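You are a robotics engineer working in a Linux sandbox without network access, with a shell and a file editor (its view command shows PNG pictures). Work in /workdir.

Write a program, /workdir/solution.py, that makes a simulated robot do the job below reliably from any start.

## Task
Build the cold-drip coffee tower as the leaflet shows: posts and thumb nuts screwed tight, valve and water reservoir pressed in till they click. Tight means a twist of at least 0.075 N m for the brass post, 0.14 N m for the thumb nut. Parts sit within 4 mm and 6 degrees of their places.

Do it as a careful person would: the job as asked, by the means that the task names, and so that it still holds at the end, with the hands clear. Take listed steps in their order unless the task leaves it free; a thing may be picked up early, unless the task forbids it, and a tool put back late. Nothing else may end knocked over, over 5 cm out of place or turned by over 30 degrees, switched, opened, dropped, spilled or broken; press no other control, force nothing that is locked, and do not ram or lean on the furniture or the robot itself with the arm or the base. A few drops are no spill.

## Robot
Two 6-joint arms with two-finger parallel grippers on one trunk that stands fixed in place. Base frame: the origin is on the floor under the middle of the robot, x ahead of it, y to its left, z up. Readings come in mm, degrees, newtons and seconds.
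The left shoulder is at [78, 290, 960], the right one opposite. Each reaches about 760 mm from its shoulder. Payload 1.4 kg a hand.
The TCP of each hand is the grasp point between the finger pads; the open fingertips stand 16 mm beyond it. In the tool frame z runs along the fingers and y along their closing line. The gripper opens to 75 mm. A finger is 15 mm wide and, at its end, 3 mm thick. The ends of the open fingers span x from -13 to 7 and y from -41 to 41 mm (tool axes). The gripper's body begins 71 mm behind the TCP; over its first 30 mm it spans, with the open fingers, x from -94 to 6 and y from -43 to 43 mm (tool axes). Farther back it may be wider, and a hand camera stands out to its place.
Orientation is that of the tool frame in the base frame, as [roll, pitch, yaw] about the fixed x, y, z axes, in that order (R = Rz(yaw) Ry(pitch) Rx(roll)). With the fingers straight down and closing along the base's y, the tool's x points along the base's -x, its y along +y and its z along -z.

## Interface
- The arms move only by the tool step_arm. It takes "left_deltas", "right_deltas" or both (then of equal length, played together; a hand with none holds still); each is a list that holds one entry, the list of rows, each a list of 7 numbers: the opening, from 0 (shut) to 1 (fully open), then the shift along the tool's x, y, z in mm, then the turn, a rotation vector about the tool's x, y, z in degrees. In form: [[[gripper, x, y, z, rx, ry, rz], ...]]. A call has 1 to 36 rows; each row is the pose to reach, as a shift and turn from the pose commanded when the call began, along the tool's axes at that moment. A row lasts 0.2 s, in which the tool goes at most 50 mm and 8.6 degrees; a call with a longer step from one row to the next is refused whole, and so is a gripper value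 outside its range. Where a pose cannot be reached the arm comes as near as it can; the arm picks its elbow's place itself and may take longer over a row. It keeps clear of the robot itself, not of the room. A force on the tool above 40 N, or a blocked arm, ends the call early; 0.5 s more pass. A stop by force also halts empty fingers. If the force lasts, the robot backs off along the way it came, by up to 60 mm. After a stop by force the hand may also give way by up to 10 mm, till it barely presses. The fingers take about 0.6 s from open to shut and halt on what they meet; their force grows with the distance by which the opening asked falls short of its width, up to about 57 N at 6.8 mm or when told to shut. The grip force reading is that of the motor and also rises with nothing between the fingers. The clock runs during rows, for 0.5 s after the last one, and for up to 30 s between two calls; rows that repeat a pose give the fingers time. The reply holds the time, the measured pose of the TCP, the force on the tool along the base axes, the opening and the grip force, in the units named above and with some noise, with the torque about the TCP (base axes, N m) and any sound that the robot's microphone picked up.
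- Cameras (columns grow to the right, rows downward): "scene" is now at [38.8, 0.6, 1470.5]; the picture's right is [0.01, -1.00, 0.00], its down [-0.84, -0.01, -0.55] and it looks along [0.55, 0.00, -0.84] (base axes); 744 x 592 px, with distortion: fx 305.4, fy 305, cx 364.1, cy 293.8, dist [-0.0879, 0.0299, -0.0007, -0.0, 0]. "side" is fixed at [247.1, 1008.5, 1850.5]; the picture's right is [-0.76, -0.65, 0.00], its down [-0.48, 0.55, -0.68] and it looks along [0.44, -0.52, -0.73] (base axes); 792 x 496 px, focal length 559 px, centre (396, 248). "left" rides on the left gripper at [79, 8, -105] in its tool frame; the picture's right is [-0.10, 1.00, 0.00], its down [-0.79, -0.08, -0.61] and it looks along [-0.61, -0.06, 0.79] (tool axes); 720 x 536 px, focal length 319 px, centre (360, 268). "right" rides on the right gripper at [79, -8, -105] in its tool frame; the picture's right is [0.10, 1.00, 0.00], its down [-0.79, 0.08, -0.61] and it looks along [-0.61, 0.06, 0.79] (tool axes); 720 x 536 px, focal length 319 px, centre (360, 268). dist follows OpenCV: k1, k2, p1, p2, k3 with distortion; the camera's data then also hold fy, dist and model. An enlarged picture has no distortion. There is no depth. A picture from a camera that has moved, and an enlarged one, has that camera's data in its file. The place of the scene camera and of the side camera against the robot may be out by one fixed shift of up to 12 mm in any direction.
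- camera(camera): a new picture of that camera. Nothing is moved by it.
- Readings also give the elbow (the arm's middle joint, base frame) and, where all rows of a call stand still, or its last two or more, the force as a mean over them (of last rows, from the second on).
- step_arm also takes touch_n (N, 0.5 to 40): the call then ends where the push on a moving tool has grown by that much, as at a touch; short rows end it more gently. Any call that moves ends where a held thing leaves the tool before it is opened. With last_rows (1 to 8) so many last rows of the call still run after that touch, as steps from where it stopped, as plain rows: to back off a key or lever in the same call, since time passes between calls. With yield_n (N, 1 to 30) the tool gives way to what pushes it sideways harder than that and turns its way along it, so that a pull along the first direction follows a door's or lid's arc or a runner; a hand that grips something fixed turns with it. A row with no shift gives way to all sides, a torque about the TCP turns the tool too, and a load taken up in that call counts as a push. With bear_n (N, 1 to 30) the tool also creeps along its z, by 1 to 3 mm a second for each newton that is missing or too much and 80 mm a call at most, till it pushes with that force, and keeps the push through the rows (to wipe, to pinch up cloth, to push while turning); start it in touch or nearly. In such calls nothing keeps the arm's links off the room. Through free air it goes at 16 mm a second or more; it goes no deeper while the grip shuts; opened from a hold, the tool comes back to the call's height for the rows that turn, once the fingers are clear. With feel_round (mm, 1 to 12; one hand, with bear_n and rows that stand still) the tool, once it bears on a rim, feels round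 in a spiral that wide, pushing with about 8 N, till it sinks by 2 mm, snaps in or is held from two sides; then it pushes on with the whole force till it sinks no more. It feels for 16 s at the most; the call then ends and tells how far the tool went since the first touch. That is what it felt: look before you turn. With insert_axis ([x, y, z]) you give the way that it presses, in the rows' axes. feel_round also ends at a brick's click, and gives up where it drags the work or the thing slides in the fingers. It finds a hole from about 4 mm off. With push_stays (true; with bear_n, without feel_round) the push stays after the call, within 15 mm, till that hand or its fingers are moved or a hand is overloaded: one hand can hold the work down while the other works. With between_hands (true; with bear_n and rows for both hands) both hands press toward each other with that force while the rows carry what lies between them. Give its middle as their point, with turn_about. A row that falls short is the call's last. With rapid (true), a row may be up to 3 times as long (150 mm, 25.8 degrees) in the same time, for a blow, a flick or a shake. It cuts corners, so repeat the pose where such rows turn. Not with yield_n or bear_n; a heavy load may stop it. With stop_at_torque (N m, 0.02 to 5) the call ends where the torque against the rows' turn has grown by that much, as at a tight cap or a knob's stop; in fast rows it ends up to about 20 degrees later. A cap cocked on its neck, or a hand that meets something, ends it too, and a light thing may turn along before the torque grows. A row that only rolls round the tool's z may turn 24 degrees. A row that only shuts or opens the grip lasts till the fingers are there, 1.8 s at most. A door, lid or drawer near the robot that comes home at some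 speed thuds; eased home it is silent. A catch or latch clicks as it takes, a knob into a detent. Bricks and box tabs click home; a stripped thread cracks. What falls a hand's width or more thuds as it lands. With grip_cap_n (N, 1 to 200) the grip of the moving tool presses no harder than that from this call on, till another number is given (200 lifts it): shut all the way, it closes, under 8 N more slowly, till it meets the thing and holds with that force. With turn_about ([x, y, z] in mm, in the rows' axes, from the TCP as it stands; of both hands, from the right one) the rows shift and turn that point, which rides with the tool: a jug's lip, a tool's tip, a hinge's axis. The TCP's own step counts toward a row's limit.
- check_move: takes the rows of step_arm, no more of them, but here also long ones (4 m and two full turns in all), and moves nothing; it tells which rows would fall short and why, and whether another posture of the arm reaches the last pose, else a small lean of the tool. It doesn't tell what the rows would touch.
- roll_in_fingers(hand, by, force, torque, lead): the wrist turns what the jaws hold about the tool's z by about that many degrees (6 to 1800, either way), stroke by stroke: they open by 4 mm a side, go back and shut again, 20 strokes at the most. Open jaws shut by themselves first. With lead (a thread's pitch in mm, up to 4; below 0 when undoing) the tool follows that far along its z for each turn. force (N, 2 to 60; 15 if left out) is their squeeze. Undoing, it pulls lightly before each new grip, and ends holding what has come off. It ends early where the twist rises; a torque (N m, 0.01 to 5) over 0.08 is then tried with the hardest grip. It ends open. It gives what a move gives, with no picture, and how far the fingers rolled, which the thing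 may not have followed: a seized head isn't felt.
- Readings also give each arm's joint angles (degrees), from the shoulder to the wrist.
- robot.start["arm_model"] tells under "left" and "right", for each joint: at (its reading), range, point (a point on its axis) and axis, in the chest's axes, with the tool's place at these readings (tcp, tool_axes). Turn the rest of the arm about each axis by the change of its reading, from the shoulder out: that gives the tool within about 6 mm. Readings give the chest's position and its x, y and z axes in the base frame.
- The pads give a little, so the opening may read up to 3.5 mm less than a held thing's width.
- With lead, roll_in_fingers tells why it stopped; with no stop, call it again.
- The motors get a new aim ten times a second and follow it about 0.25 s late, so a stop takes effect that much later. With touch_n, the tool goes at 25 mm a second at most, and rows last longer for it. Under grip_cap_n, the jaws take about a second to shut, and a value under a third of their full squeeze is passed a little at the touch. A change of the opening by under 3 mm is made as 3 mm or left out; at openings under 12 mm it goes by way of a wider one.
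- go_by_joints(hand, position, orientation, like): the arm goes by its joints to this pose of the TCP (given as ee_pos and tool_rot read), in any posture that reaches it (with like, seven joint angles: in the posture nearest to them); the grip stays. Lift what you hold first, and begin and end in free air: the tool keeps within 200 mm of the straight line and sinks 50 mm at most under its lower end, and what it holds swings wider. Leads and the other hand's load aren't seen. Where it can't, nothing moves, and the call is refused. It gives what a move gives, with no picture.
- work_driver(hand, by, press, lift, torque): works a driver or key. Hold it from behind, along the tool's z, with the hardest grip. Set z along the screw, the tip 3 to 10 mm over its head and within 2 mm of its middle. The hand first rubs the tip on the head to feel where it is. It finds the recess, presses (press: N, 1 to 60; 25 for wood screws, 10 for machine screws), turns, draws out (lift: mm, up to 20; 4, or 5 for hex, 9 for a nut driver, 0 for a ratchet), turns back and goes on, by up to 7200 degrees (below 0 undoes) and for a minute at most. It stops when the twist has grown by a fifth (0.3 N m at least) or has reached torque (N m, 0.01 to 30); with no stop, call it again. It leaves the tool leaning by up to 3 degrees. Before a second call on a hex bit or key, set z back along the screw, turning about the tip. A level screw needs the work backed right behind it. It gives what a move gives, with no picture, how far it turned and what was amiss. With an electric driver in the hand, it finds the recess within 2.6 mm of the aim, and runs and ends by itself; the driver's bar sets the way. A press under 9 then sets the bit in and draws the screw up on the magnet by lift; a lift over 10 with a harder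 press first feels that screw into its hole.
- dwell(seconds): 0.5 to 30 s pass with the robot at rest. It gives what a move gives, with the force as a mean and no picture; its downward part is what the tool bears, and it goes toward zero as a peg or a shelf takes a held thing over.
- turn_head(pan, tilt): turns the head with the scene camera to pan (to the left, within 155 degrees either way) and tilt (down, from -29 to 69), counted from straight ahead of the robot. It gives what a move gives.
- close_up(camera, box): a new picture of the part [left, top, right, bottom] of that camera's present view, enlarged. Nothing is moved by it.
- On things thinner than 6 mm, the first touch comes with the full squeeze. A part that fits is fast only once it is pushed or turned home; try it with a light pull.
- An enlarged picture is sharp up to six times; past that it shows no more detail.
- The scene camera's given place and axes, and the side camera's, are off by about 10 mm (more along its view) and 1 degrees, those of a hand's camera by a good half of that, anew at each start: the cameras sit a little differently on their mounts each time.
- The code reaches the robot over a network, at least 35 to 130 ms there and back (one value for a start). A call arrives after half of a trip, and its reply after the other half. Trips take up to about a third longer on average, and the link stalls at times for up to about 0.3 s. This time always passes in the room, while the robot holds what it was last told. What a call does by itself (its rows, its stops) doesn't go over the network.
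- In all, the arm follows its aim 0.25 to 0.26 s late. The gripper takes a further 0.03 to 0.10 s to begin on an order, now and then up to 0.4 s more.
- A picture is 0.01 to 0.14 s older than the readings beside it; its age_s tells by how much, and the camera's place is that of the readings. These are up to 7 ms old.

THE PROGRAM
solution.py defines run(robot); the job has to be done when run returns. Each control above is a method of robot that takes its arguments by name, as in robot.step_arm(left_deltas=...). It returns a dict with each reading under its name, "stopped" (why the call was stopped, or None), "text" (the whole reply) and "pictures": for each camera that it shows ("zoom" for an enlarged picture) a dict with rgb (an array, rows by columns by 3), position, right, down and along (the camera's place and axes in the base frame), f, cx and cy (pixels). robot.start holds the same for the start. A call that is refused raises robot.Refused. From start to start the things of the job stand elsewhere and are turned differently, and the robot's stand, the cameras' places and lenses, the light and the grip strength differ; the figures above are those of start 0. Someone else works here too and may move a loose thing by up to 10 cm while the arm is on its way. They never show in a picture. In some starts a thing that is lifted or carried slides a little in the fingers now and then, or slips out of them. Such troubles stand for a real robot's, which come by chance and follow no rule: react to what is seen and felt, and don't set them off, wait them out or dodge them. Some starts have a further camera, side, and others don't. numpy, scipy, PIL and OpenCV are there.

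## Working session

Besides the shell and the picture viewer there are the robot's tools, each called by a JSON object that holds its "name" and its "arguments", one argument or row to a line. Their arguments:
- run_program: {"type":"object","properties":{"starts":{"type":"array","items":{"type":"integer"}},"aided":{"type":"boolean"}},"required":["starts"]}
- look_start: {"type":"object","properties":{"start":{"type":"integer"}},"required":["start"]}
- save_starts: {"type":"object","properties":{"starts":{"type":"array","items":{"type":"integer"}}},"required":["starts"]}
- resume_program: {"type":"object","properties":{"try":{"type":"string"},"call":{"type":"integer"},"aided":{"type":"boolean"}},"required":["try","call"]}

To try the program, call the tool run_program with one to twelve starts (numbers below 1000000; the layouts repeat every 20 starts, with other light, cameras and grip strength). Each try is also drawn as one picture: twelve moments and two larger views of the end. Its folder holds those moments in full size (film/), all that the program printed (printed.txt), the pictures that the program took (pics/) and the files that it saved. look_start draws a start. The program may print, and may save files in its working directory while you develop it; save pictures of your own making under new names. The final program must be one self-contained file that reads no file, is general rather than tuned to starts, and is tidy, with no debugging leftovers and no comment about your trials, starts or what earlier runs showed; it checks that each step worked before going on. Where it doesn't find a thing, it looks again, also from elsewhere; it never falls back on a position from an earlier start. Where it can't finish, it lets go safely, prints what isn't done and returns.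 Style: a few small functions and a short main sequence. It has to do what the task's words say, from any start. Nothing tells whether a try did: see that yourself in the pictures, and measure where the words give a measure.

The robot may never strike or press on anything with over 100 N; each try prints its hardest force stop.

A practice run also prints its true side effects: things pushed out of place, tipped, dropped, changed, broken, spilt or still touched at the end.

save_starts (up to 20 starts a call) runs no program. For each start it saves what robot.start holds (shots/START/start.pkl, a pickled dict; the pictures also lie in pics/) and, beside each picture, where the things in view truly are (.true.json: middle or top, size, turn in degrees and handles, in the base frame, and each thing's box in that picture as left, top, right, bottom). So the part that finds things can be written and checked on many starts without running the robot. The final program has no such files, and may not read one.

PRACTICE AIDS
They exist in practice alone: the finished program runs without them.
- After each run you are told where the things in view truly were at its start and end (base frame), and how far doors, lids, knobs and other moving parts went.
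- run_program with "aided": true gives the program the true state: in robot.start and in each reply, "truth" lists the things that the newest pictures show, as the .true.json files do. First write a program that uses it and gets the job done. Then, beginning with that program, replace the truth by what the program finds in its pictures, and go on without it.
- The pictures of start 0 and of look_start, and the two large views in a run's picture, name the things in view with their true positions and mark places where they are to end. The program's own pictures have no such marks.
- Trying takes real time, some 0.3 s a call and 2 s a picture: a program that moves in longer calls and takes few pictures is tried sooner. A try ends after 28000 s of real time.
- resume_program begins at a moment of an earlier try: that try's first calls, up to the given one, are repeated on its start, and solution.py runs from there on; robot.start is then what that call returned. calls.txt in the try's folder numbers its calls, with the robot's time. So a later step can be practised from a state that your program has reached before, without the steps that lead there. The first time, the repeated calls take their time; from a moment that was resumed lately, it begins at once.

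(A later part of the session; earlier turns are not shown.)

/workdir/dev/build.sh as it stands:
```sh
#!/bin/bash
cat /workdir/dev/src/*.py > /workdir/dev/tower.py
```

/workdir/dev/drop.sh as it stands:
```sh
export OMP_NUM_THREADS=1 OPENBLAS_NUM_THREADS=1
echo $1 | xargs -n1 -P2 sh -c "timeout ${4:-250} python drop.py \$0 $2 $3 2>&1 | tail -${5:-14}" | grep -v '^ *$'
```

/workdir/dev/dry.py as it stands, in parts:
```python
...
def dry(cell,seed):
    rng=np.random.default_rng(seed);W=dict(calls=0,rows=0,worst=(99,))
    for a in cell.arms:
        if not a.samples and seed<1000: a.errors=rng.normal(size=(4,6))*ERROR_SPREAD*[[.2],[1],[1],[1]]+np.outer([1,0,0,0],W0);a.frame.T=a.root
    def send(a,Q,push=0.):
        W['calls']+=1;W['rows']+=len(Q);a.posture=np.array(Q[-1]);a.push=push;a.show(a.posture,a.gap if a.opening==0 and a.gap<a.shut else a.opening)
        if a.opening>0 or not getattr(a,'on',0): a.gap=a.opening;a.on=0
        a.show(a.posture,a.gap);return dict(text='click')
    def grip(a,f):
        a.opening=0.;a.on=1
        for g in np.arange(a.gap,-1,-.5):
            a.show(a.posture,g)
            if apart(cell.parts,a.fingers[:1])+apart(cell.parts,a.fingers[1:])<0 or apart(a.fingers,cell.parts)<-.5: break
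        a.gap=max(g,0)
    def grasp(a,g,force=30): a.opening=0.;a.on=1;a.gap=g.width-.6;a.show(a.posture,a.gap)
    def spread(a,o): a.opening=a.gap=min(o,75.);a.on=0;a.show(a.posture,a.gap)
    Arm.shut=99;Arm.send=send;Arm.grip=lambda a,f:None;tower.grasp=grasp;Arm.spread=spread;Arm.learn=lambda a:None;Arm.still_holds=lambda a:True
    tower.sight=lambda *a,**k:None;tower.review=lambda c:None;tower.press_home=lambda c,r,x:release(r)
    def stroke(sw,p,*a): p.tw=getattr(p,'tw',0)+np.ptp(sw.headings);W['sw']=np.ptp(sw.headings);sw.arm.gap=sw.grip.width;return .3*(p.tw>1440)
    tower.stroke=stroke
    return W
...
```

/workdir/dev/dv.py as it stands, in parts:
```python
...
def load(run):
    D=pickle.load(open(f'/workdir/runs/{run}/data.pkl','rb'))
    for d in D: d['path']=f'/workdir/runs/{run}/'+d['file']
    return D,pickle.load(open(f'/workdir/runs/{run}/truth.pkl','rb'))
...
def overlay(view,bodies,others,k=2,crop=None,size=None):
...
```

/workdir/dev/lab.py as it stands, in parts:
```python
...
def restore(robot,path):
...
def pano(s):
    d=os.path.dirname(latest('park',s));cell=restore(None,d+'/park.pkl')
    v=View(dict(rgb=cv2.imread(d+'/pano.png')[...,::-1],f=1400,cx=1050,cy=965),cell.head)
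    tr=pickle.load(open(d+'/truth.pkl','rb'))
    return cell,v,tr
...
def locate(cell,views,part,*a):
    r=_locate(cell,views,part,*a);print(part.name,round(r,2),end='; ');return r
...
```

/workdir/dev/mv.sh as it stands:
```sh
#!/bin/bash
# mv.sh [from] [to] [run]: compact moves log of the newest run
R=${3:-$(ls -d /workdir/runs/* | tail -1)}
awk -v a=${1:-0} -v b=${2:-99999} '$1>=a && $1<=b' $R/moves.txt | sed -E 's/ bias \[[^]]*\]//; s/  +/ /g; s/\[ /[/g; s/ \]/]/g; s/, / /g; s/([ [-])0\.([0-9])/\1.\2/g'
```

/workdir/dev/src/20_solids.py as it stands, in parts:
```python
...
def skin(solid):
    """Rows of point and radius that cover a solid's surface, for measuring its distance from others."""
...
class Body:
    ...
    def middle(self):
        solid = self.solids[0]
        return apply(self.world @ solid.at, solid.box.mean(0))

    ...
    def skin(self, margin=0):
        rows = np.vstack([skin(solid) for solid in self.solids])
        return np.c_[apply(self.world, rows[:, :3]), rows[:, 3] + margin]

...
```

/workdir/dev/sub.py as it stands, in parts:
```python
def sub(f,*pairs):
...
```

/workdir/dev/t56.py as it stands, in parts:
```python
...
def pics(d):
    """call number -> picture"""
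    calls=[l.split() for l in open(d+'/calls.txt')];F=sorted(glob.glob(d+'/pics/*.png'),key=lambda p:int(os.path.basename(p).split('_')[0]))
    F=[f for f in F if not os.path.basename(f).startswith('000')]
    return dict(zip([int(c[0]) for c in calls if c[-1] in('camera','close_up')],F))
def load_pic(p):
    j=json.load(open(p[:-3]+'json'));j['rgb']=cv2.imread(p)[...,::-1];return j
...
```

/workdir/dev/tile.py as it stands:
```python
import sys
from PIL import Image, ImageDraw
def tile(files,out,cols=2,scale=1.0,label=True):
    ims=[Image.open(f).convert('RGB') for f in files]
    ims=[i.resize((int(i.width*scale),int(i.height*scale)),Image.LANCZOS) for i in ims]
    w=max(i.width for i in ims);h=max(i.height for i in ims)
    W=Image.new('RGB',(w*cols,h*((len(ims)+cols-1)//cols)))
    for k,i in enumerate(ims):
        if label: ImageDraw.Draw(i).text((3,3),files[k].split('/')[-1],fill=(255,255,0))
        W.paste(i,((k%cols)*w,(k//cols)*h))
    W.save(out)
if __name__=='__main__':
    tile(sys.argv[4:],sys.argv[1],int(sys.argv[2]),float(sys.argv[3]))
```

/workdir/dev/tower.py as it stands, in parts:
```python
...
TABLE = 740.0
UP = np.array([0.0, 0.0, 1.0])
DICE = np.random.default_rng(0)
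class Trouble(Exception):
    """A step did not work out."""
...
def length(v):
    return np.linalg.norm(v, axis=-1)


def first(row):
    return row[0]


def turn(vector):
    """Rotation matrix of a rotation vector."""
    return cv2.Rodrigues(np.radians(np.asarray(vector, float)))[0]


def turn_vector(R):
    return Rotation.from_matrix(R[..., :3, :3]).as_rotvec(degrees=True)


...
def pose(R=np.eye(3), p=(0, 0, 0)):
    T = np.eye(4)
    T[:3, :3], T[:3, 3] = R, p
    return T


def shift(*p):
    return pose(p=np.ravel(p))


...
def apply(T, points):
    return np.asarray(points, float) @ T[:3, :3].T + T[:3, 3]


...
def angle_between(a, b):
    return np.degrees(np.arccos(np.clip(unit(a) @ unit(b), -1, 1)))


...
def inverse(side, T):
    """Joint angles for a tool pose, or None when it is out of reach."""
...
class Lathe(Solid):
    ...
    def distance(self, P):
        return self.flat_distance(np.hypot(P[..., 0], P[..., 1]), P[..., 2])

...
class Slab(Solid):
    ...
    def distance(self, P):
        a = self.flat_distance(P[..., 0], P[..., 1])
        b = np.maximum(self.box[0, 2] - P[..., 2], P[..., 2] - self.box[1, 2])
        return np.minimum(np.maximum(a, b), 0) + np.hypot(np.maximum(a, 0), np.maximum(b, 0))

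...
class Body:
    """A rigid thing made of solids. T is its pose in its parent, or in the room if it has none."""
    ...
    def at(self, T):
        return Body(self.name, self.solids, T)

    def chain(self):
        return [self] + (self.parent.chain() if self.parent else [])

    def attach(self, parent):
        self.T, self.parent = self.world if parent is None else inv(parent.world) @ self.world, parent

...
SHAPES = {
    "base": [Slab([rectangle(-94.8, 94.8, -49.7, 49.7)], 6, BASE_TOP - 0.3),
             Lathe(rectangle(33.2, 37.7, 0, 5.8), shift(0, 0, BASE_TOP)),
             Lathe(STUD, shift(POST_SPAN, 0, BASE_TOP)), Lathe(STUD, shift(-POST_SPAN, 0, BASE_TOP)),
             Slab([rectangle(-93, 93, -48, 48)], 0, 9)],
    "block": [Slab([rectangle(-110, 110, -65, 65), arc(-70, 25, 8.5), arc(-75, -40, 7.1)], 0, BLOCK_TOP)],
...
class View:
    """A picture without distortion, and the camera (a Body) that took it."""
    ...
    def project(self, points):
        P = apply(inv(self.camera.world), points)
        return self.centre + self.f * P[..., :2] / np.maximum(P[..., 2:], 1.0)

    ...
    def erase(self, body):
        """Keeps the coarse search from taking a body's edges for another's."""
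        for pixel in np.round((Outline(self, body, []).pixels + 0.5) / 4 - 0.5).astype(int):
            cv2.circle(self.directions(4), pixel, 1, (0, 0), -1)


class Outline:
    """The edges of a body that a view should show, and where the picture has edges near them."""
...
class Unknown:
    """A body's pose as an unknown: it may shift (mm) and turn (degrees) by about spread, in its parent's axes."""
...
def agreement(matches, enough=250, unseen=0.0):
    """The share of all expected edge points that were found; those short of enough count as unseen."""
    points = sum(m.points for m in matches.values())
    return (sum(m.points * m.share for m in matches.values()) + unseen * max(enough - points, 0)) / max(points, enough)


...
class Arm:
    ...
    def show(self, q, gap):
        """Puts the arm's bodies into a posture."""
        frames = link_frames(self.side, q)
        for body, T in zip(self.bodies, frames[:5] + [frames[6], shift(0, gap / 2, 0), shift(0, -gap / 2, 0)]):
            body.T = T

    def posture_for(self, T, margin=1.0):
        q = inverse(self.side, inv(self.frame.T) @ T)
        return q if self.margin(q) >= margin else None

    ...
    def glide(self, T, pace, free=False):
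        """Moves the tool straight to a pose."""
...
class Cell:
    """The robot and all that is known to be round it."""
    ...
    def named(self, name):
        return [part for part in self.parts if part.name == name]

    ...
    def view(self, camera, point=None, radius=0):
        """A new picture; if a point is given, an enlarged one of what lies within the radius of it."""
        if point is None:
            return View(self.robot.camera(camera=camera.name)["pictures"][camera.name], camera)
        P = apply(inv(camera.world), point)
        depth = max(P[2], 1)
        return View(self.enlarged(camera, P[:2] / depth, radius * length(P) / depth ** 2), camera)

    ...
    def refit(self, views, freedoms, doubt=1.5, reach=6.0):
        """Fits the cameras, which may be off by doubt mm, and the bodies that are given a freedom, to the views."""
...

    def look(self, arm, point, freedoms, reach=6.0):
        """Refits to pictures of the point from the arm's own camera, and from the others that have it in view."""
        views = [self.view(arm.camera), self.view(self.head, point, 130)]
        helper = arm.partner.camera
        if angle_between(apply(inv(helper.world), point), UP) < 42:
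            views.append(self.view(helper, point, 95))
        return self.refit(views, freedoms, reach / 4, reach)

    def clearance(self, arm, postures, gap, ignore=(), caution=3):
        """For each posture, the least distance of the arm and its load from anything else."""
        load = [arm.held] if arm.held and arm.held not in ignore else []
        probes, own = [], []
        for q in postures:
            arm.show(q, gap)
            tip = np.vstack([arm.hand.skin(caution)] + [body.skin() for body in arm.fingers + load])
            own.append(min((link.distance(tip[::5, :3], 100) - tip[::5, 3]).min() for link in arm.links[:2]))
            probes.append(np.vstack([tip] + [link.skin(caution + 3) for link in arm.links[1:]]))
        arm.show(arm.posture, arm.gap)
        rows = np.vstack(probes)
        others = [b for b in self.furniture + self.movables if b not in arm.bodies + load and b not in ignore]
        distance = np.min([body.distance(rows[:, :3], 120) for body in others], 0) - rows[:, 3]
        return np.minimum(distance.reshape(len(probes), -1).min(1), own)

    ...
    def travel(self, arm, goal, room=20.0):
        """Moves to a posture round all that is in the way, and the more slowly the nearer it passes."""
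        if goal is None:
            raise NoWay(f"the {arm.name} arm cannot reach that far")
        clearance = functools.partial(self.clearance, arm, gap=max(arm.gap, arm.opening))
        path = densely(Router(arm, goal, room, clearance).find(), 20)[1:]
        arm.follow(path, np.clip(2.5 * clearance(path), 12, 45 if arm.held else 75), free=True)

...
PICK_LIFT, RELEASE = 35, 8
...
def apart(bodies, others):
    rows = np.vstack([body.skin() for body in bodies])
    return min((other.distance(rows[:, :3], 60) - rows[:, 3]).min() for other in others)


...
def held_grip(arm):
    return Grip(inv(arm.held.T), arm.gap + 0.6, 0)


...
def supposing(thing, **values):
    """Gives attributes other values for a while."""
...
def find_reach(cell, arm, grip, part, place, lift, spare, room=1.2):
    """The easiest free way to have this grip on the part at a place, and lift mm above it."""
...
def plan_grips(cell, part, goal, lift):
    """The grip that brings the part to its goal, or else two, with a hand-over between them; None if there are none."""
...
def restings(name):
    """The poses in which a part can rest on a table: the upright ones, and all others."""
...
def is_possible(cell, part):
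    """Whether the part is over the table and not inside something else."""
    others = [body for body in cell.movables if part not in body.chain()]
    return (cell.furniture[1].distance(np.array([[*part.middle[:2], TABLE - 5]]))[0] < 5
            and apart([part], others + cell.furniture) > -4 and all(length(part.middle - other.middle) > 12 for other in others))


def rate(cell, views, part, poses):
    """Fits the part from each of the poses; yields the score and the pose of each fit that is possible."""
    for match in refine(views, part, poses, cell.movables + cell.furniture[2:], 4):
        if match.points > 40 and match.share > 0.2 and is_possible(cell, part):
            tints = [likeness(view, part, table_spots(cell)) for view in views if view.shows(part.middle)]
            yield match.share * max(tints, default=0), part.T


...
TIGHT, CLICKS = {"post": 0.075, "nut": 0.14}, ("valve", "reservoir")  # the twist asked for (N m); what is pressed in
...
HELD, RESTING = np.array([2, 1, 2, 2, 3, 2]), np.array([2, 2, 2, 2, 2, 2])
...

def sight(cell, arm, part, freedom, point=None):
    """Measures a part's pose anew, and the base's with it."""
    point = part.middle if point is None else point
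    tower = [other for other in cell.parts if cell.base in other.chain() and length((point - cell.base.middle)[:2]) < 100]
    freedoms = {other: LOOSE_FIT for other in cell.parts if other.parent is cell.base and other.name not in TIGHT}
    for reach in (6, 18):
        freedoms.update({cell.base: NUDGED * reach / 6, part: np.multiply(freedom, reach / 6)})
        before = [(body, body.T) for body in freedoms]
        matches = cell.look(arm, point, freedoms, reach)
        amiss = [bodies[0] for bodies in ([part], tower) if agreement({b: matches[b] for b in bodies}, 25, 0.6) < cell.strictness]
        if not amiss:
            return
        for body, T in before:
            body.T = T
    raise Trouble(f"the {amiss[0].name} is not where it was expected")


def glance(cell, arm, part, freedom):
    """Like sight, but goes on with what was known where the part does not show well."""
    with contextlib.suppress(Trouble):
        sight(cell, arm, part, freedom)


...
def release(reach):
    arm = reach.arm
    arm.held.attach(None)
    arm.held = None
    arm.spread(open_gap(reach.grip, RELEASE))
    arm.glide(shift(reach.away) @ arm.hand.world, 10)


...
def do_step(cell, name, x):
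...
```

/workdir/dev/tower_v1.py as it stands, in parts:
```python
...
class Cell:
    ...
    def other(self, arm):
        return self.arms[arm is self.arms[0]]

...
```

```bash
cd /workdir/dev; export OMP_NUM_THREADS=1 OPENBLAS_NUM_THREADS=1; cat sub.py; cat > /tmp/e.py <<'E'
import sys;sys.path.insert(0,'.')
from sub import sub
sub('70',('def put_down(cell, arm):','def drag_out'),'''def landings(cell, arm):
    """Yields poses on free spots of the table where the hand can leave its part, each with a Reach; the handiest first."""
    part, others = arm.held, [other for other in cell.parts if other is not arm.held] + cell.furniture[2:]
    upright, lying = restings(part.name)
    poses = (8 * upright)[:0 if part.name in (*CLICKS, "post") else 36] + sorted(lying, key=lambda T: 3 * abs(T[2, 2]) - T[0, 2])
    spots = apply(cell.furniture[1].T, [(x, y, 0) for x in range(70, 300, 20) for y in range(-70, -500 - x, -20)])
    costs = length(spots[:, :2] - (400, 0)) - 5 * np.min([other.distance(spots + 10 * UP, 110) for other in others], 0)
    for rise, T in itertools.product((4, 20, 45), poses[::len(poses) // 50 + 1]):
        places = (shift(spot) @ T for spot in spots[np.argsort(DICE.normal(costs, 40))])
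        for place in itertools.islice((place for place in places if apart([part.at(place)], others) > 15), 10):
            reach = find_reach(cell, arm, held_grip(arm), part, shift(0, 0, rise) @ place, PICK_LIFT, RELEASE)
            if reach:
                yield place, reach
                break


def put_down(cell, arm, *errand):
    """Lays the held part on the table; if its goal and lift are given, where it can be taken there from."""
    def leads_on(landing):
        with supposing(part, T=landing[0], parent=None), supposing(arm, held=None):
            return not errand or plan_grips(cell, part, *errand)

    part = arm.held
    glance(cell, arm, part, HELD)
    choices = itertools.chain(filter(leads_on, itertools.islice(landings(cell, arm), 20)), landings(cell, arm))
    for _, reach in choices:
        cell.travel(arm, arm.posture_for(shift(0, 0, PICK_LIFT) @ reach.tool))
        glance(cell, arm, part, HELD)
        arm.glide(shift(0, 0, -5) @ reach.tool, 6)
        return release(reach)
    raise Trouble(f"there is no place to put the {part.name} down")


''',
'def bring_nearer(cell, part):','def bring_nearer(cell, part, goal, lift):',
'''        if arm.held:
            put_down(cell, arm)


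def fetch''','''        if arm.held:
            put_down(cell, arm, goal, lift)


def fetch''',
'bring_nearer(cell, part)\n','bring_nearer(cell, part, goal, lift)\n')
E
python /tmp/e.py; grep -n "def drag_out" tower.py; cat > t61.py <<'E'
from dry import *
cell=restore(None,'../runs/034_start70/step2.pkl');W=dry(cell,1)
t=time.time();tower.do_step(cell,'flask',0);print(time.time()-t)
E
python t61.py
```

```text
def sub(f,*pairs):
    import glob
    p=glob.glob(f'/workdir/dev/src/{f}*')[0] if f[0].isdigit() else '/workdir/dev/'+f;s=open(p).read()
    for a,b in zip(pairs[::2],pairs[1::2]):
        if isinstance(a,tuple):
            i=s.index(a[0]);j=s.index(a[1],i+1) if a[1] else len(s);s=s[:i]+b+s[j:]
        else:
            assert s.count(a)==1,(s.count(a),a);s=s.replace(a,b)
    open(p,'w').write(s)
    import os;os.system('/workdir/dev/build.sh')
1667:def drag_out(cell, part):
Trying the flask again: the flask had to be laid better first.
11.510024070739746
```

```bash
cd /workdir/dev; export OMP_NUM_THREADS=1 OPENBLAS_NUM_THREADS=1; cat > /tmp/e.py <<'E'
import sys;sys.path.insert(0,'.')
from sub import sub
sub('70',('    poses = (8 * upright)','    spots = apply(cell.furniture[1].T, [(x, y, 0) for x in range(70'),'''    poses = [] if part.name in (*CLICKS, "post") else (8 * upright)[:36]
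    poses += sorted(lying[::len(lying) // 60 + 1], key=lambda T: 3 * abs(T[2, 2]) - T[0, 2])
''','poses[::len(poses) // 50 + 1]','poses')
sub('dry.py',"tower.sight=lambda *a,**k:None;","""def sight(c,a,p,*x,**k):
        if p is a.held and getattr(p,'seen',None) is not p.T: p.T=p.seen=shift(rng.normal(0,[1.2,.1,1.2]))@pose(turn(rng.normal(0,[.5,2,.5])))@p.T
    tower.sight=sight;""")
E
python /tmp/e.py; bash drop.sh "nut flask" 100 14 500
```

```text
flask 178s t104LR t90+L+L t180+L+L t104LR t90L t180+RL+RL t104LR t90LR t180LR t104++R+R 
   FAIL 110 t90 y-45 [686  41] g40 -> t90 y-45 [686  41] {''}
   t180LR t104LR t90L
nut 259s t180++L+L t90L t180RL+(hands cannot meet at)+RL+RL+(hands cannot meet at)+RL t90L t180RL+(hands cannot meet at)+RL t90R t180RL t90LR t180RL t90RL+(hands cannot meet at)+RL t180+R+R t90R t180+LR+LR t90+L+L
```

```bash
cd /workdir/dev; cat sv.sh; grep -l FALSE *.py; cat $(grep -l FALSE *.py | head -1); grep -n "TROUBLE" ../runs/034_start6[35]/moves.txt | cut -c1-250; cat src/30_vision.py
```

```text
export OMP_NUM_THREADS=1 OPENBLAS_NUM_THREADS=1
echo $@ | xargs -n1 -P2 python t32.py 2>&1 | grep -v '^  ' | sed -E 's/([a-z]{2})[a-z ]* 0\.([0-9]+);/\1\2/g; s/  +/ /g'
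t32.py
from lab import *
from t30 import alltruth
C=pickle.load(open('truecams.pkl','rb'))
for s in map(int,sys.argv[1:]):
    cell,v,tr=pano(s);tr=alltruth(s,tr);t=time.time()
    survey(cell,v)
    G=C[s][0]@inv(cell.head.T)   # map -> true
    err=[(min(length(apply(G,p.middle)[:2]-t['centre'][:2]) for t in tr+[dict(name='parts block',centre=np.zeros(3))] if NAME.get(t['name'])==p.name),p.name) for p in cell.parts]
    m=[apply(inv(G@cell.furniture[1].T),t['centre'])[:2].round() for t in tr if t['name']=='menu stand']
    print(f'\n{s} {time.time()-t:.0f}s missing',[p.name for p in cell.missing],[(n,int(e+.5)) for e,n in err if 2.5<e and n!="block"],'dz %.1f'%(apply(G,cell.base.middle)-cell.base.middle)[2],'rot',turn_vector(G),'menu',*m,*[np.r_[(T:=inv(cell.furniture[1].T)@b.T)[:2,3],bearing(T[:,0])].round() for b in cell.furniture[3:]])
    cv2.imwrite(f'/workdir/pics/sv{s}.jpg',overlay(v,cell.parts+cell.furniture[3:],cell.parts,1))
    os.makedirs('cells',exist_ok=True)
    with contextlib.redirect_stdout(None): save(cell,f'cells/{s}')
    if os.environ.get('FALSE'):
        print('FALSE',end=' ')
        for n in list(SHAPES)[4:]: locate(cell,[v],Body(n,SHAPES[n]),1)
        print()
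../runs/034_start63/moves.txt:530:643 ## TROUBLE the narrow shelf is not where it was expected ['run', 'do_step', 'do_step', 'mount', 'set_in', 'sight']
../runs/034_start63/moves.txt:538:659 ## TROUBLE the narrow shelf is not where it was expected ['run', 'do_step', 'do_step', 'mount', 'set_in', 'sight']
../runs/034_start65/moves.txt:369:449 ## TROUBLE the left arm was stopped: stopped in row 5 (left hand): the held thing left the tool; the commanded pose is now the measured one ['set_in', 'travel', 'follow', 'send', 'step', 'step']
../runs/034_start65/moves.txt:370:450 ## TROUBLE the chamber has slipped out of the fingers ['do_step', 'do_step', 'stand_back', 'still_holds', 'step', 'step']
../runs/034_start65/moves.txt:753:894 ## TROUBLE the valve had to be laid better first ['run', 'do_step', 'do_step', 'mount', 'set_in', 'fetch']
# ---------------------------------------------------------------- fitting edges to pictures

Match = collections.namedtuple("Match", "points share")


def given_pose(picture):
    R = np.array([picture["right"], picture["down"], picture["along"]], float).T
    return pose(Rotation.from_matrix(R).as_matrix(), picture["position"])


def lookup(image, u, v):
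    return cv2.remap(image, np.float32(u), np.float32(v), cv2.INTER_LINEAR, borderMode=cv2.BORDER_REPLICATE)


class View:
    """A picture without distortion, and the camera (a Body) that took it."""

    def __init__(self, picture, camera):
        self.camera, self.f = camera, picture["f"]
        self.centre = np.array([picture["cx"], picture["cy"]]) - 0.5
        self.rgb = np.ascontiguousarray(picture["rgb"], np.uint8)
        self.size = np.array(self.rgb.shape[1::-1])
        lab = cv2.cvtColor(np.float32(self.rgb) / 255, cv2.COLOR_RGB2Lab)
        self.lab = cv2.GaussianBlur(lab, (0, 0), 0.8)
        self.grain = max(np.median(length(np.gradient(self.lab[::4], axis=1))), 0.25)
        self.levels = {}

    def project(self, points):
        P = apply(inv(self.camera.world), points)
        return self.centre + self.f * P[..., :2] / np.maximum(P[..., 2:], 1.0)

    def point_at(self, pixel, height):
        """The point at this height that a pixel shows."""
        C = self.camera.world
        ray = C[:3, :3] @ np.r_[(pixel - self.centre) / self.f, 1]
        return C[:3, 3] + ray * (height - C[2, 3]) / min(ray[2], -0.05)

    def scale(self, point):
        """Pixels per mm at a point."""
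        return self.f / np.maximum(apply(inv(self.camera.world), point)[..., 2], 20.0)

    def shows(self, points, border=5):
        pixels = self.project(points)
        return ((pixels > border) & (pixels < self.size - border - 1)).all(-1)

    def colour(self, points):
        shown = self.shows(points)
        return np.median(lookup(self.lab, *self.project(points[shown | ~shown.any()]).T[:, None])[0], 0)

    def directions(self, level):
        """Edge direction at each pixel of the reduced picture, as a doubled angle of length 0 to 1."""
        if level not in self.levels:
            lab = cv2.resize(self.lab, None, fx=1 / level, fy=1 / level, interpolation=cv2.INTER_AREA)
            gy, gx = np.gradient(cv2.GaussianBlur(lab, (0, 0), 0.6), axis=(0, 1))
            total = (gx * gx + gy * gy).sum(2) + (1.2 + 1.5 * self.grain) ** 2
            self.levels[level] = np.dstack([(gx * gx - gy * gy).sum(2) / total, (2 * gx * gy).sum(2) / total])
        return self.levels[level]

    def erase(self, body):
        """Keeps the coarse search from taking a body's edges for another's."""
        for pixel in np.round((Outline(self, body, []).pixels + 0.5) / 4 - 0.5).astype(int):
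            cv2.circle(self.directions(4), pixel, 1, (0, 0), -1)


class Outline:
    """The edges of a body that a view should show, and where the picture has edges near them."""

    def __init__(self, view, body, others):
        self.view, self.body = view, body
        eye = view.camera.world[:3, 3]
        self.extent = length(np.ptp(body.solids[0].box, axis=0))
        self.step = max(3.5 / view.scale(body.middle), 1.0 + self.extent / 110)
        rows = body.edges(eye, self.step)
        rows = rows[view.shows(rows[:, :3])]
        rows = rows[~body.hides(rows[:, :3], eye, -0.25)]
        for other in others:
            if other is not body and len(rows):
                rows = rows[~other.hides(rows[:, :3], eye, 0.4 if other.name in SHAPES else 1.5)]
        self.local = apply(inv(body.world), rows[:, :3])
        self.pixels = view.project(rows[:, :3])
        self.scale = view.scale(rows[:, :3])
        tangent = unit(view.project(rows[:, :3] + 0.1 * rows[:, 3:]) - self.pixels)
        self.normal = tangent[:, ::-1] * [1, -1]

    def __len__(self):
        return len(self.local)

    def votes(self, reach):
        """How well the edges match for each shift of up to reach pixels, and the grid's step."""
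        level = int(np.clip(reach / 12, 1, 4))
        field, n = self.view.directions(level), int(reach / level) + 1
        at = np.round((self.pixels + 0.5) / level - 0.5).astype(int)
        low, high = at.min(0), at.max(0)
        template = np.zeros((*(high - low + 1)[::-1], 2), np.float32)
        nx, ny = self.normal.T
        np.add.at(template, tuple((at - low).T[::-1]), np.c_[nx * nx - ny * ny, 2 * nx * ny] / len(at))
        padded = cv2.copyMakeBorder(field, n, n + 1, n, n + 1, cv2.BORDER_CONSTANT)
        window = padded[low[1]:high[1] + 2 * n + 1, low[0]:high[0] + 2 * n + 1]
        return cv2.matchTemplate(window, template, cv2.TM_CCORR), level

    def match_whole(self, reach):
        """Aims every edge at the best common shift."""
        score, level = self.votes(max(reach * np.median(self.scale), 4))
        n = len(score) // 2
        offsets = np.stack(np.meshgrid(*[np.arange(-n, n + 1)] * 2), -1)
        best = np.unravel_index(np.argmax(score * (1 - 0.2 * (length(offsets) / n) ** 2)), score.shape)
        self.offsets = (self.normal @ (offsets[best] * level))[:, None]
        self.strength = np.full_like(self.offsets, np.clip(score[best] * 2 - 0.3, 0.01, 1) * min(1, 60 / len(self)))

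    def match_each(self, reach):
        """Finds the three strongest picture edges across each edge point."""
        n = int(np.clip(reach * np.median(self.scale), 3, 24)) + 2
        across, strip = np.arange(-n, n + 1), 0
        for slide in (-2, -1, 0, 1, 2):
            at = self.pixels + slide * self.normal[:, ::-1] * [1, -1]
            strip += lookup(self.view.lab, *(at[:, k, None] + self.normal[:, k, None] * across for k in (0, 1))) / 5
        slope = length(np.gradient(strip, axis=1))
        left, mid, right = slope[:, :-2], slope[:, 1:-1], slope[:, 2:]
        peak = np.where((mid >= left) & (mid > right), mid, 0)
        place = across[1:-1] + 0.5 * (right - left) / np.maximum(2 * mid - left - right, 1e-6)
        best = np.argsort(-peak, axis=1)[:, :3]
        peak = np.take_along_axis(peak, best, 1)
        self.offsets = np.clip(np.take_along_axis(place, best, 1), -n, n)
        self.strength = peak ** 3 / (peak ** 3 + (0.9 + 1.5 * self.view.grain) ** 3)

    def errors(self, slack):
        """World points, their distances (pixels) from the likeliest edges, and the trust in each."""
        points = apply(self.body.world, self.local)
        moved = ((self.view.project(points) - self.pixels) * self.normal).sum(1)
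        error = moved[:, None] - self.offsets
        trust = self.strength / (1 + (error / np.hypot(slack * self.scale, 0.7)[:, None]) ** 2) ** 2
        pick = np.arange(len(self)), trust.argmax(1)
        return points, error[pick], trust[pick]

    def tally(self):
        """How many edge points were expected, and how many found; those that fall together count once."""
        weights = 1 / cKDTree(self.pixels).query_ball_point(self.pixels, 1.2 * self.step * self.scale, return_length=True)
        return np.array([len(self), weights.sum(), weights @ self.errors(0.9)[2]])

    def gradient(self, points):
        """Change of each error for a shift of its world point."""
        C = self.view.camera.world
        P = apply(inv(C), points)
        depth = np.maximum(P[:, 2:], 1.0)
        inward = -(self.normal * P[:, :2]).sum(1, keepdims=True) / depth
        return np.hstack([self.normal, inward]) * self.view.f / depth @ C[:3, :3].T


class Unknown:
    """A body's pose as an unknown: it may shift (mm) and turn (degrees) by about spread, in its parent's axes."""

    def __init__(self, body, spread, pivot=None):
        self.body, self.start, self.spread = body, body.T.copy(), np.array(spread, float)
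        self.pivot = body.T[:3, 3].copy() if pivot is None else np.array(pivot, float)
        self.value = np.zeros(6)

    def step(self, change):
        self.value += change
        move = self.value * self.spread
        self.body.T = shift(move[:3]) @ about(self.pivot, turn(move[3:])) @ self.start

    def jacobian(self, outline, points, gradient):
        sign = (self.body in outline.body.chain()) - (self.body in outline.view.camera.chain())
        if not sign:
            return np.zeros((len(points), 6))
        F = self.body.parent.world if self.body.parent else np.eye(4)
        lever = points - apply(F, self.pivot + self.value[:3] * self.spread[:3])
        return sign * self.spread * np.hstack([gradient @ F[:3, :3], np.radians(np.cross(lever, gradient)) @ F[:3, :3]])


def solve(outlines, unknowns, slacks):
    """Robust Gauss-Newton steps, one for each slack (mm), that move the unknowns onto the matched edges."""
    for slack in slacks:
        H = np.eye(6 * len(unknowns))
        b = np.concatenate([u.value for u in unknowns])
        for outline in outlines:
            points, error, trust = outline.errors(slack)
            gradient = outline.gradient(points)
            J = np.hstack([u.jacobian(outline, points, gradient) for u in unknowns])
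            weighted = J.T * trust / ((0.5 + 0.5 * slack) ** 2 * outline.scale ** 2 + 1.0)
            H += weighted @ J
            b = b + weighted @ error
        for unknown, change in zip(unknowns, np.linalg.solve(H, -b).reshape(-1, 6)):
            unknown.step(change)


def fit(sightings, unknowns, others, reach):
    """Fits the unknown poses to pairs of view and body; tells how well each body's edges matched."""
    sightings = list(sightings)
    while True:
        outlines = [o for o in (Outline(view, body, others) for view, body in sightings) if len(o) >= 10]
        for outline in outlines:
            (outline.match_whole if reach > max(2.5, outline.extent / 50) else outline.match_each)(reach)
        solve(outlines, unknowns, np.geomspace(reach, reach / 4, 6))
        if reach <= 1.2:
            break
        reach = max(reach / 2.5, 2.5 if reach > 2.5 else 1.2)
    sums = {b: sum((o.tally() for o in outlines if o.body is b), np.zeros(3)) for _, b in sightings}
    return {b: Match(int(points), found / max(expected, 1)) for b, (points, expected, found) in sums.items()}


def agreement(matches, enough=250, unseen=0.0):
    """The share of all expected edge points that were found; those short of enough count as unseen."""
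    points = sum(m.points for m in matches.values())
    return (sum(m.points * m.share for m in matches.values()) + unseen * max(enough - points, 0)) / max(points, enough)
```

```bash
cd /workdir/dev; export OMP_NUM_THREADS=1 OPENBLAS_NUM_THREADS=1; cat > t62.py <<'E'
from lab import *
for a in sys.argv[1:]:
    s,n=a.split(':');s=int(s)
    _,v,tr=pano(s);cell=restore(None,f'cells/{s}.pkl');v.camera=cell.head
    for p in cell.parts: v.erase(p)
    b=Body(n,SHAPES[n]);locate(cell,[v],b,1);print(b.middle,b.T[:3,2])
    im=overlay(v,[b],cell.parts+cell.furniture[2:],1);u=np.clip(v.project(b.middle).astype(int),220,None)
    cv2.imwrite(f'/tmp/f_{s}{n}.jpg',im[u[1]-220:u[1]+220,u[0]-220:u[0]+220])
E
rm -f /tmp/f_*; (python t62.py 29:post 32:post 25:flask & python t62.py 36:post 25:post 32:nut; wait); python tile.py /tmp/a.jpg 3 1 /tmp/f_*; bash mv.sh 636 675 ../runs/034_start63 | grep LOOK | grep -v "\['scene'\]" | sed -E 's/\[[-. 0-9]*\]//g' | cut -c1-300; R=../runs/034_start63; python tile.py /tmp/b.jpg 3 0.7 $R/v064[03]*
```

```text
post 0.53; [ 585.81 -265.77  851.92] [-0. -0.  1.]
post 0.39; [430.25 443.63 852.06] [-0.  0.  1.]
nut 0.65; [568.39 298.31 750.91] [ 0.94 -0.33 -0.01]
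post 0.93; [ 738.14 -495.11  758.3 ] [ 0.82 -0.55 -0.14]
post 0.9; [ 781.84 -317.95  758.26] [ 0.9  -0.41 -0.14]
flask 0.35; [480.03 250.49 777.54] [0. 0. 1.]
640 LOOK .66 ['right' 'scene' 'left'] left  .15 right  .44 | wide shelf 231,0.83   | flask 55,0.90   | chamber 134,0.75   | filter 0,0.00   | spreader 531,0.71   | base 40,0.87   | narrow shelf 513,0.30  
643 LOOK .63 ['right' 'scene' 'left'] left  .18 right  .32 | wide shelf 227,0.82   | flask 56,0.88   | chamber 106,0.73   | filter 0,0.00   | spreader 537,0.70   | base 40,0.75   | narrow shelf 507,0.31  
656 LOOK .66 ['right' 'scene' 'left'] left  .21 right  .36 | wide shelf 218,0.84   | flask 61,0.91   | chamber 93,0.70   | filter 0,0.00   | spreader 547,0.70   | base 44,0.82   | narrow shelf 498,0.35  
659 LOOK .68 ['right' 'scene' 'left'] left  .29 right  .27 | wide shelf 218,0.84   | flask 61,0.90   | chamber 95,0.68   | filter 0,0.00   | spreader 544,0.70   | base 45,0.80   | narrow shelf 502,0.38  
672 LOOK .65 ['right' 'scene' 'left'] left  .07 right  .38 | wide shelf 215,0.85   | flask 61,0.91   | chamber 104,0.71   | filter 0,0.00   | spreader 535,0.71   | base 41,0.82   | narrow shelf 511,0.26  
675 LOOK .71 ['right' 'scene' 'left'] left  .46 right  .13 | wide shelf 218,0.84   | flask 61,0.91   | chamber 114,0.70   | filter 0,0.00   | spreader 550,0.71   | base 42,0.82   | narrow shelf 519,0.52  
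```

View /tmp/a.jpg

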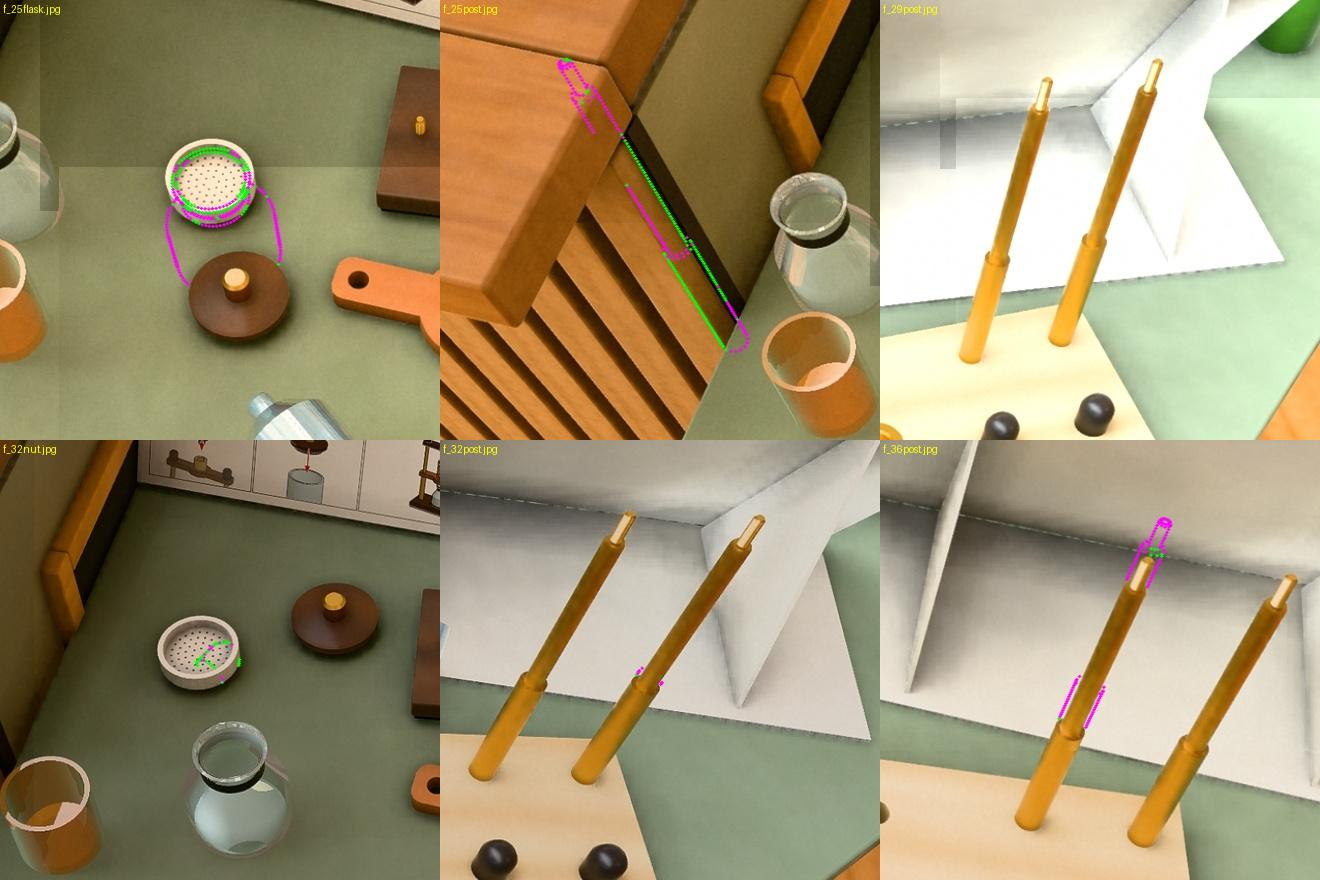

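View /tmp/b.jpg

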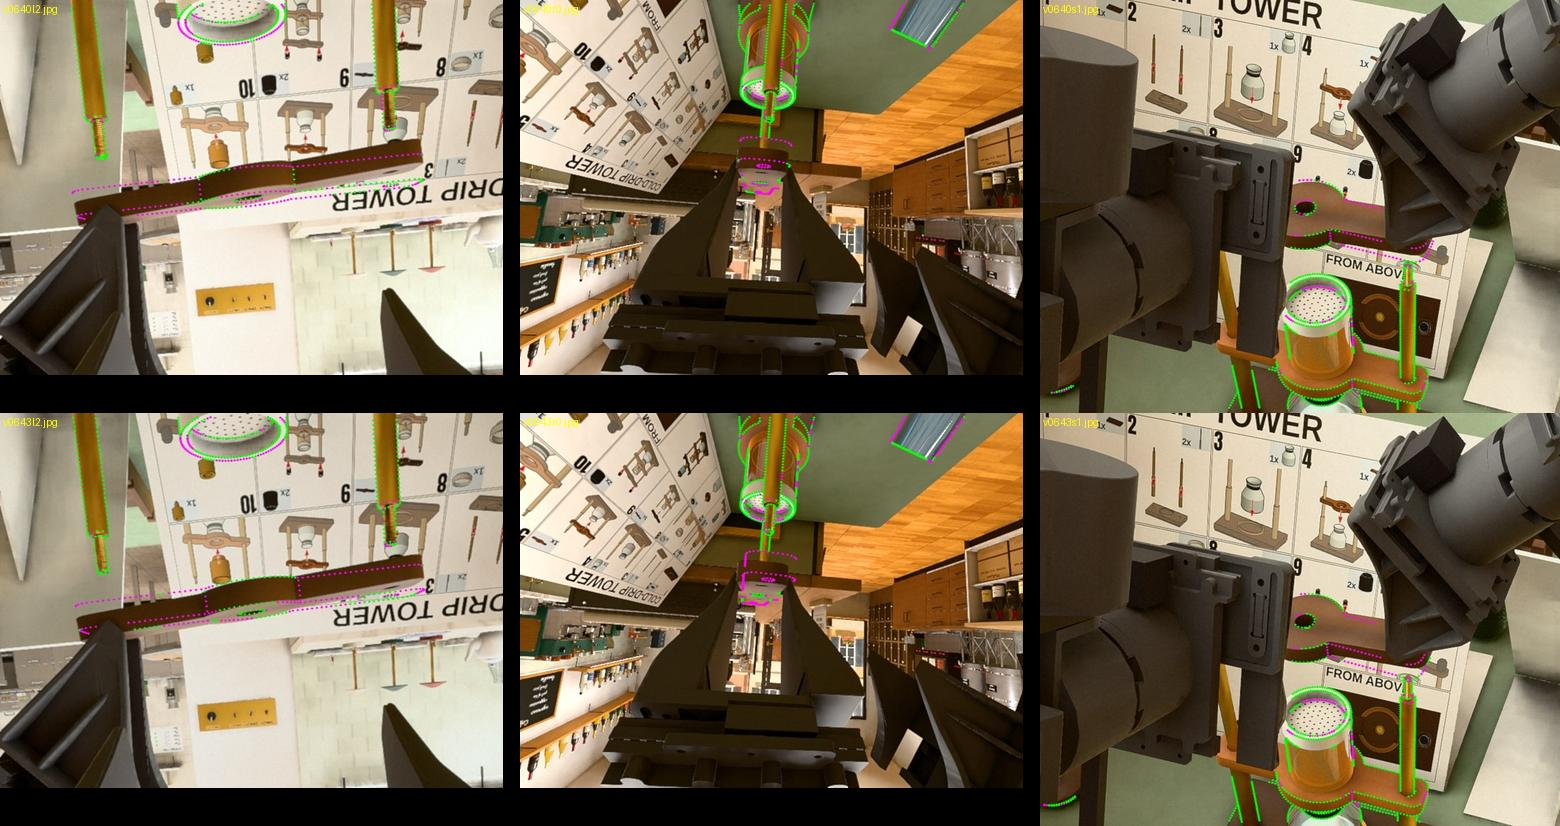

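```bash
cd /workdir/dev; export OMP_NUM_THREADS=1 OPENBLAS_NUM_THREADS=1; grep -n "\.look(" src/*; cat > /tmp/e.py <<'E'
import sys;sys.path.insert(0,'.')
from sub import sub
sub('45',('    def look(self','    def clearance'),'''    def look(self, arm, point):
        """Views of the point from the arm's own camera, and from the others that face it."""
        views = [self.view(arm.camera), self.view(self.head, point, 130)]
        helper = arm.partner.camera
        if angle_between(apply(inv(helper.world), point), UP) < 42:
            views.append(self.view(helper, point, 95))
        return views

''')
sub('70','def sight(cell','''def find_in_hand(cell, views, part):
    """Fits a part that may have slid or turned between the fingers, from many poses."""
    trials = []
    for part.T in [pose(rot("y", tilt), (x, 0, z)) @ part.T for x, z, tilt in [(0, 0, 0), *DICE.normal(0, (4, 4, 7), (24, 3))]]:
        match = fit(itertools.product(views, [part]), [Unknown(part, HELD, (0, 0, 0))], cell.movables, 6)[part]
        trials.append((agreement({part: match}, 60), part.T))
    part.T = max(trials, key=first)[1]


def sight(cell''',
'''        matches = cell.look(arm, point, freedoms, reach)
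''','''        views = cell.look(arm, point)
        if part in amiss and part in (arm.held, arm.partner.held):
            find_in_hand(cell, views, part)
        matches = cell.refit(views, freedoms, reach / 4, reach)
''',
'''    for reach in (6, 18):
''','''    amiss = []
    for reach in (6, 18):
''')
sub('60','''            yield match.share * max(tints, default=0), part.T
''','''            in_sight = match.points / max(sum(len(Outline(view, part, [])) for view in views), 1)
            yield match.share * max(tints, default=0) * min(2 * in_sight, 1), part.T
''')
E
python /tmp/e.py; cat > t63.py <<'E'
from t56 import *
d='/workdir/runs/034_start63';PX=pics(d);L=pickle.load(open(d+'/log.pkl','rb'))
cell=restore(None,d+'/step7.pkl');p=cell.named('narrow shelf')[0];l,r=cell.arms
def goto(n):
    for a in cell.arms:
        e=[x for x in L if x['arm']==a.name and x['n']<n][-1];a.frame.T=a.root;a.gap=e['gap'];a.posture=inverse(a.side,inv(a.root)@e['hand']);a.show(a.posture,a.gap)
g=[x['n'] for x in L if x['n']>N[0] and x['arm']=='right' and x['grip']>20][0]
goto(g+1);p.attach(r.hand);r.held=p;T0=p.T
Cell.refit=lab._refit
for n in (640,656,672):
    goto(n);p.T=T0
    cell.look=lambda *a:[View(load_pic(PX[n-2+k]),c) for k,c in enumerate((r.camera,cell.head,l.camera))]
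    t=time.time()
    try: sight(cell,r,p,HELD)
    except Trouble as e: print(e)
    print(n,turn_vector(p.T@inv(T0)),(p.T@inv(T0))[:3,3],cell.refit(cell.look(),{p:HELD})[p],time.time()-t)
E
python t63.py & python t62.py 32:post 36:post 32:nut; wait
```

```text
src/70_handling.py:46:        matches = cell.look(arm, point, freedoms, reach)
640 [-0.13  4.55  0.02] [-0.08  0.04 -0.47] Match(points=487, share=np.float64(0.8432020039834054)) 5.2559449672698975
656 [-0.19  4.54  0.08] [-0.19 -0.09 -0.31] Match(points=481, share=np.float64(0.8334210209865429)) 5.214716911315918
672 [-0.17  4.55  0.15] [-0.17  0.02 -0.32] Match(points=490, share=np.float64(0.8286360139180606)) 5.265240669250488
post 0.49; [ 782.19 -318.02  758.25] [ 0.9  -0.41 -0.14]
post 0.55; [ 581.82 -263.8   851.92] [0. 0. 1.]
nut 0.66; [555.93 298.16 750.91] [-1.   -0.09  0.  ]
```

```bash
cd /workdir/dev; export OMP_NUM_THREADS=1 OPENBLAS_NUM_THREADS=1; grep -n "def skin" -A14 src/20_solids.py | head -60; cat > /tmp/e.py <<'E'
import sys;sys.path.insert(0,'.')
from sub import sub
sub('60',('    others = [body for body in cell.movables if part not in body.chain()]','def rate'),'''    others, points = [body for body in cell.movables if part not in body.chain()], part.skin()[:, :3]
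    depths = -np.min([other.distance(points, 60) for other in others + cell.furniture], 0)
    return (cell.furniture[1].distance(np.array([[*part.middle[:2], TABLE - 5]]))[0] < 5 and depths.max() < 4
            and np.mean(depths > 2.2) < 0.06 and all(length(part.middle - other.middle) > 12 for other in others))


''')
E
python /tmp/e.py; cat > t64.py <<'E'
from lab import *
import glob
for f in sorted(glob.glob('cells/*.pkl'))+sorted(glob.glob('../runs/03[134]*/step12.pkl')):
    cell=restore(None,f);w=[]
    for part in cell.parts:
        others=[b for b in cell.movables if part not in b.chain()]
        d=-np.min([o.distance(part.skin()[:,:3],60) for o in others+cell.furniture],0)
        if np.mean(d>2.2)>0.01 or not is_possible(cell,part): w.append((part.name,round(np.mean(d>2.2),3).item(),round(d.max(),1).item()))
    if w: print(f,w)
E
python t64.py & python t62.py 32:nut 29:nut 29:reservoir; wait
```

```text
131:def skin(solid):
132-    """Rows of point and radius that cover a solid's surface, for measuring its distance from others."""
133-    if isinstance(solid, Balls):
134-        return solid.rows
135-    step = np.clip(np.ptp(solid.box, axis=0).prod() ** (1 / 3) / 3, 7, 20)
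136-    axes = [np.linspace(low, high, int((high - low) / step) + 2) for low, high in solid.box.T]
137-    P = np.stack(np.meshgrid(*axes), -1).reshape(-1, 3)
138-    P = P[np.abs(solid.distance(P) - 0.25 * step) < 0.5 * step]
139-    for _ in range(4):
140-        normal = unit(np.stack([solid.distance(P + d) - solid.distance(P - d) for d in np.eye(3) / 2], -1))
141-        P = P - normal * solid.distance(P)[:, None]
142-    return np.c_[apply(solid.at, P), np.zeros(len(P))]
143-
144-
145-def cuboid(x0, x1, y0, y1, z0, z1):
--
182:    def skin(self, margin=0):
183-        rows = np.vstack([skin(solid) for solid in self.solids])
184-        return np.c_[apply(self.world, rows[:, :3]), rows[:, 3] + margin]
185-
186-    def distance(self, points, limit=130):
187-        """Distance of each point from the body, as far as the limit."""
188-        found, world = np.full(len(points), float(limit)), self.world
189-        for solid in self.solids:
190-            P = apply(inv(world @ solid.at), points)
191-            near = ((P > solid.box[0] - limit) & (P < solid.box[1] + limit)).all(1)
192-            if near.any():
193-                found[near] = np.minimum(found[near], solid.distance(P[near]))
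194-        return found
195-
196-    def edges(self, eye, step):
../runs/031_start51/step12.pkl [('narrow shelf', 0.0, 0.7), ('post', 0.047, 2.8), ('post', 0.047, 2.8), ('chamber', 0.0, 0.1), ('filter', 0.0, 0.2), ('valve', 0.0, -0.2)]
../runs/031_start52/step12.pkl [('post', 0.047, 2.8), ('post', 0.047, 2.8), ('chamber', 0.0, 0.6), ('filter', 0.0, 1.6), ('valve', 0.0, -0.0), ('narrow shelf', 0.0, 0.7)]
../runs/031_start55/step12.pkl [('narrow shelf', 0.0, 0.4), ('post', 0.047, 2.8), ('post', 0.047, 2.8), ('chamber', 0.0, 0.4), ('filter', 0.0, -0.2), ('valve', 0.0, 0.4)]
../runs/033_start73/step12.pkl [('narrow shelf', 0.0, 1.0), ('post', 0.047, 2.8), ('post', 0.047, 2.8), ('chamber', 0.0, -0.0), ('filter', 0.0, -0.0), ('valve', 0.0, 0.3)]
../runs/034_start63/step12.pkl [('narrow shelf', 0.0, 0.7), ('post', 0.047, 2.8), ('post', 0.047, 2.8), ('chamber', 0.0, -0.2), ('filter', 0.0, 0.4), ('valve', 0.0, -0.2)]
../runs/034_start65/step12.pkl [('narrow shelf', 0.0, 0.8), ('post', 0.047, 2.8), ('post', 0.047, 2.8), ('filter', 0.0, -0.0), ('valve', 0.0, -0.2), ('chamber', 0.0, -0.0)]
nut 0.39; [609.23 146.54 995.01] [0. 0. 1.]
nut 0.5; [622.3  -40.42 995.03] [ 0. -0.  1.]
reservoir 0.57; [ 343.82 -246.47  769.04] [ 0.96 -0.28  0.01]
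```

```bash
cd /workdir/dev; cat > /tmp/e.py <<'E'
import sys;sys.path.insert(0,'.')
from sub import sub
sub('60','''    others, points = [body for body in cell.movables if part not in body.chain()], part.skin()[:, :3]
''','''    others, points = [body for body in cell.movables if part not in body.chain()], part.skin()[:, :3]
    twins = [other for other in others if other.name == part.name and length(part.middle - other.middle) < 12]
''','and np.mean(depths > 2.2) < 0.06 and all(length(part.middle - other.middle) > 12 for other in others))','and np.mean(depths > 2) < 0.1 and not twins)')
E
python /tmp/e.py; python tile.py /tmp/a.jpg 1 0.6 ../pics/sv29.jpg
```

```text
(no output)
```

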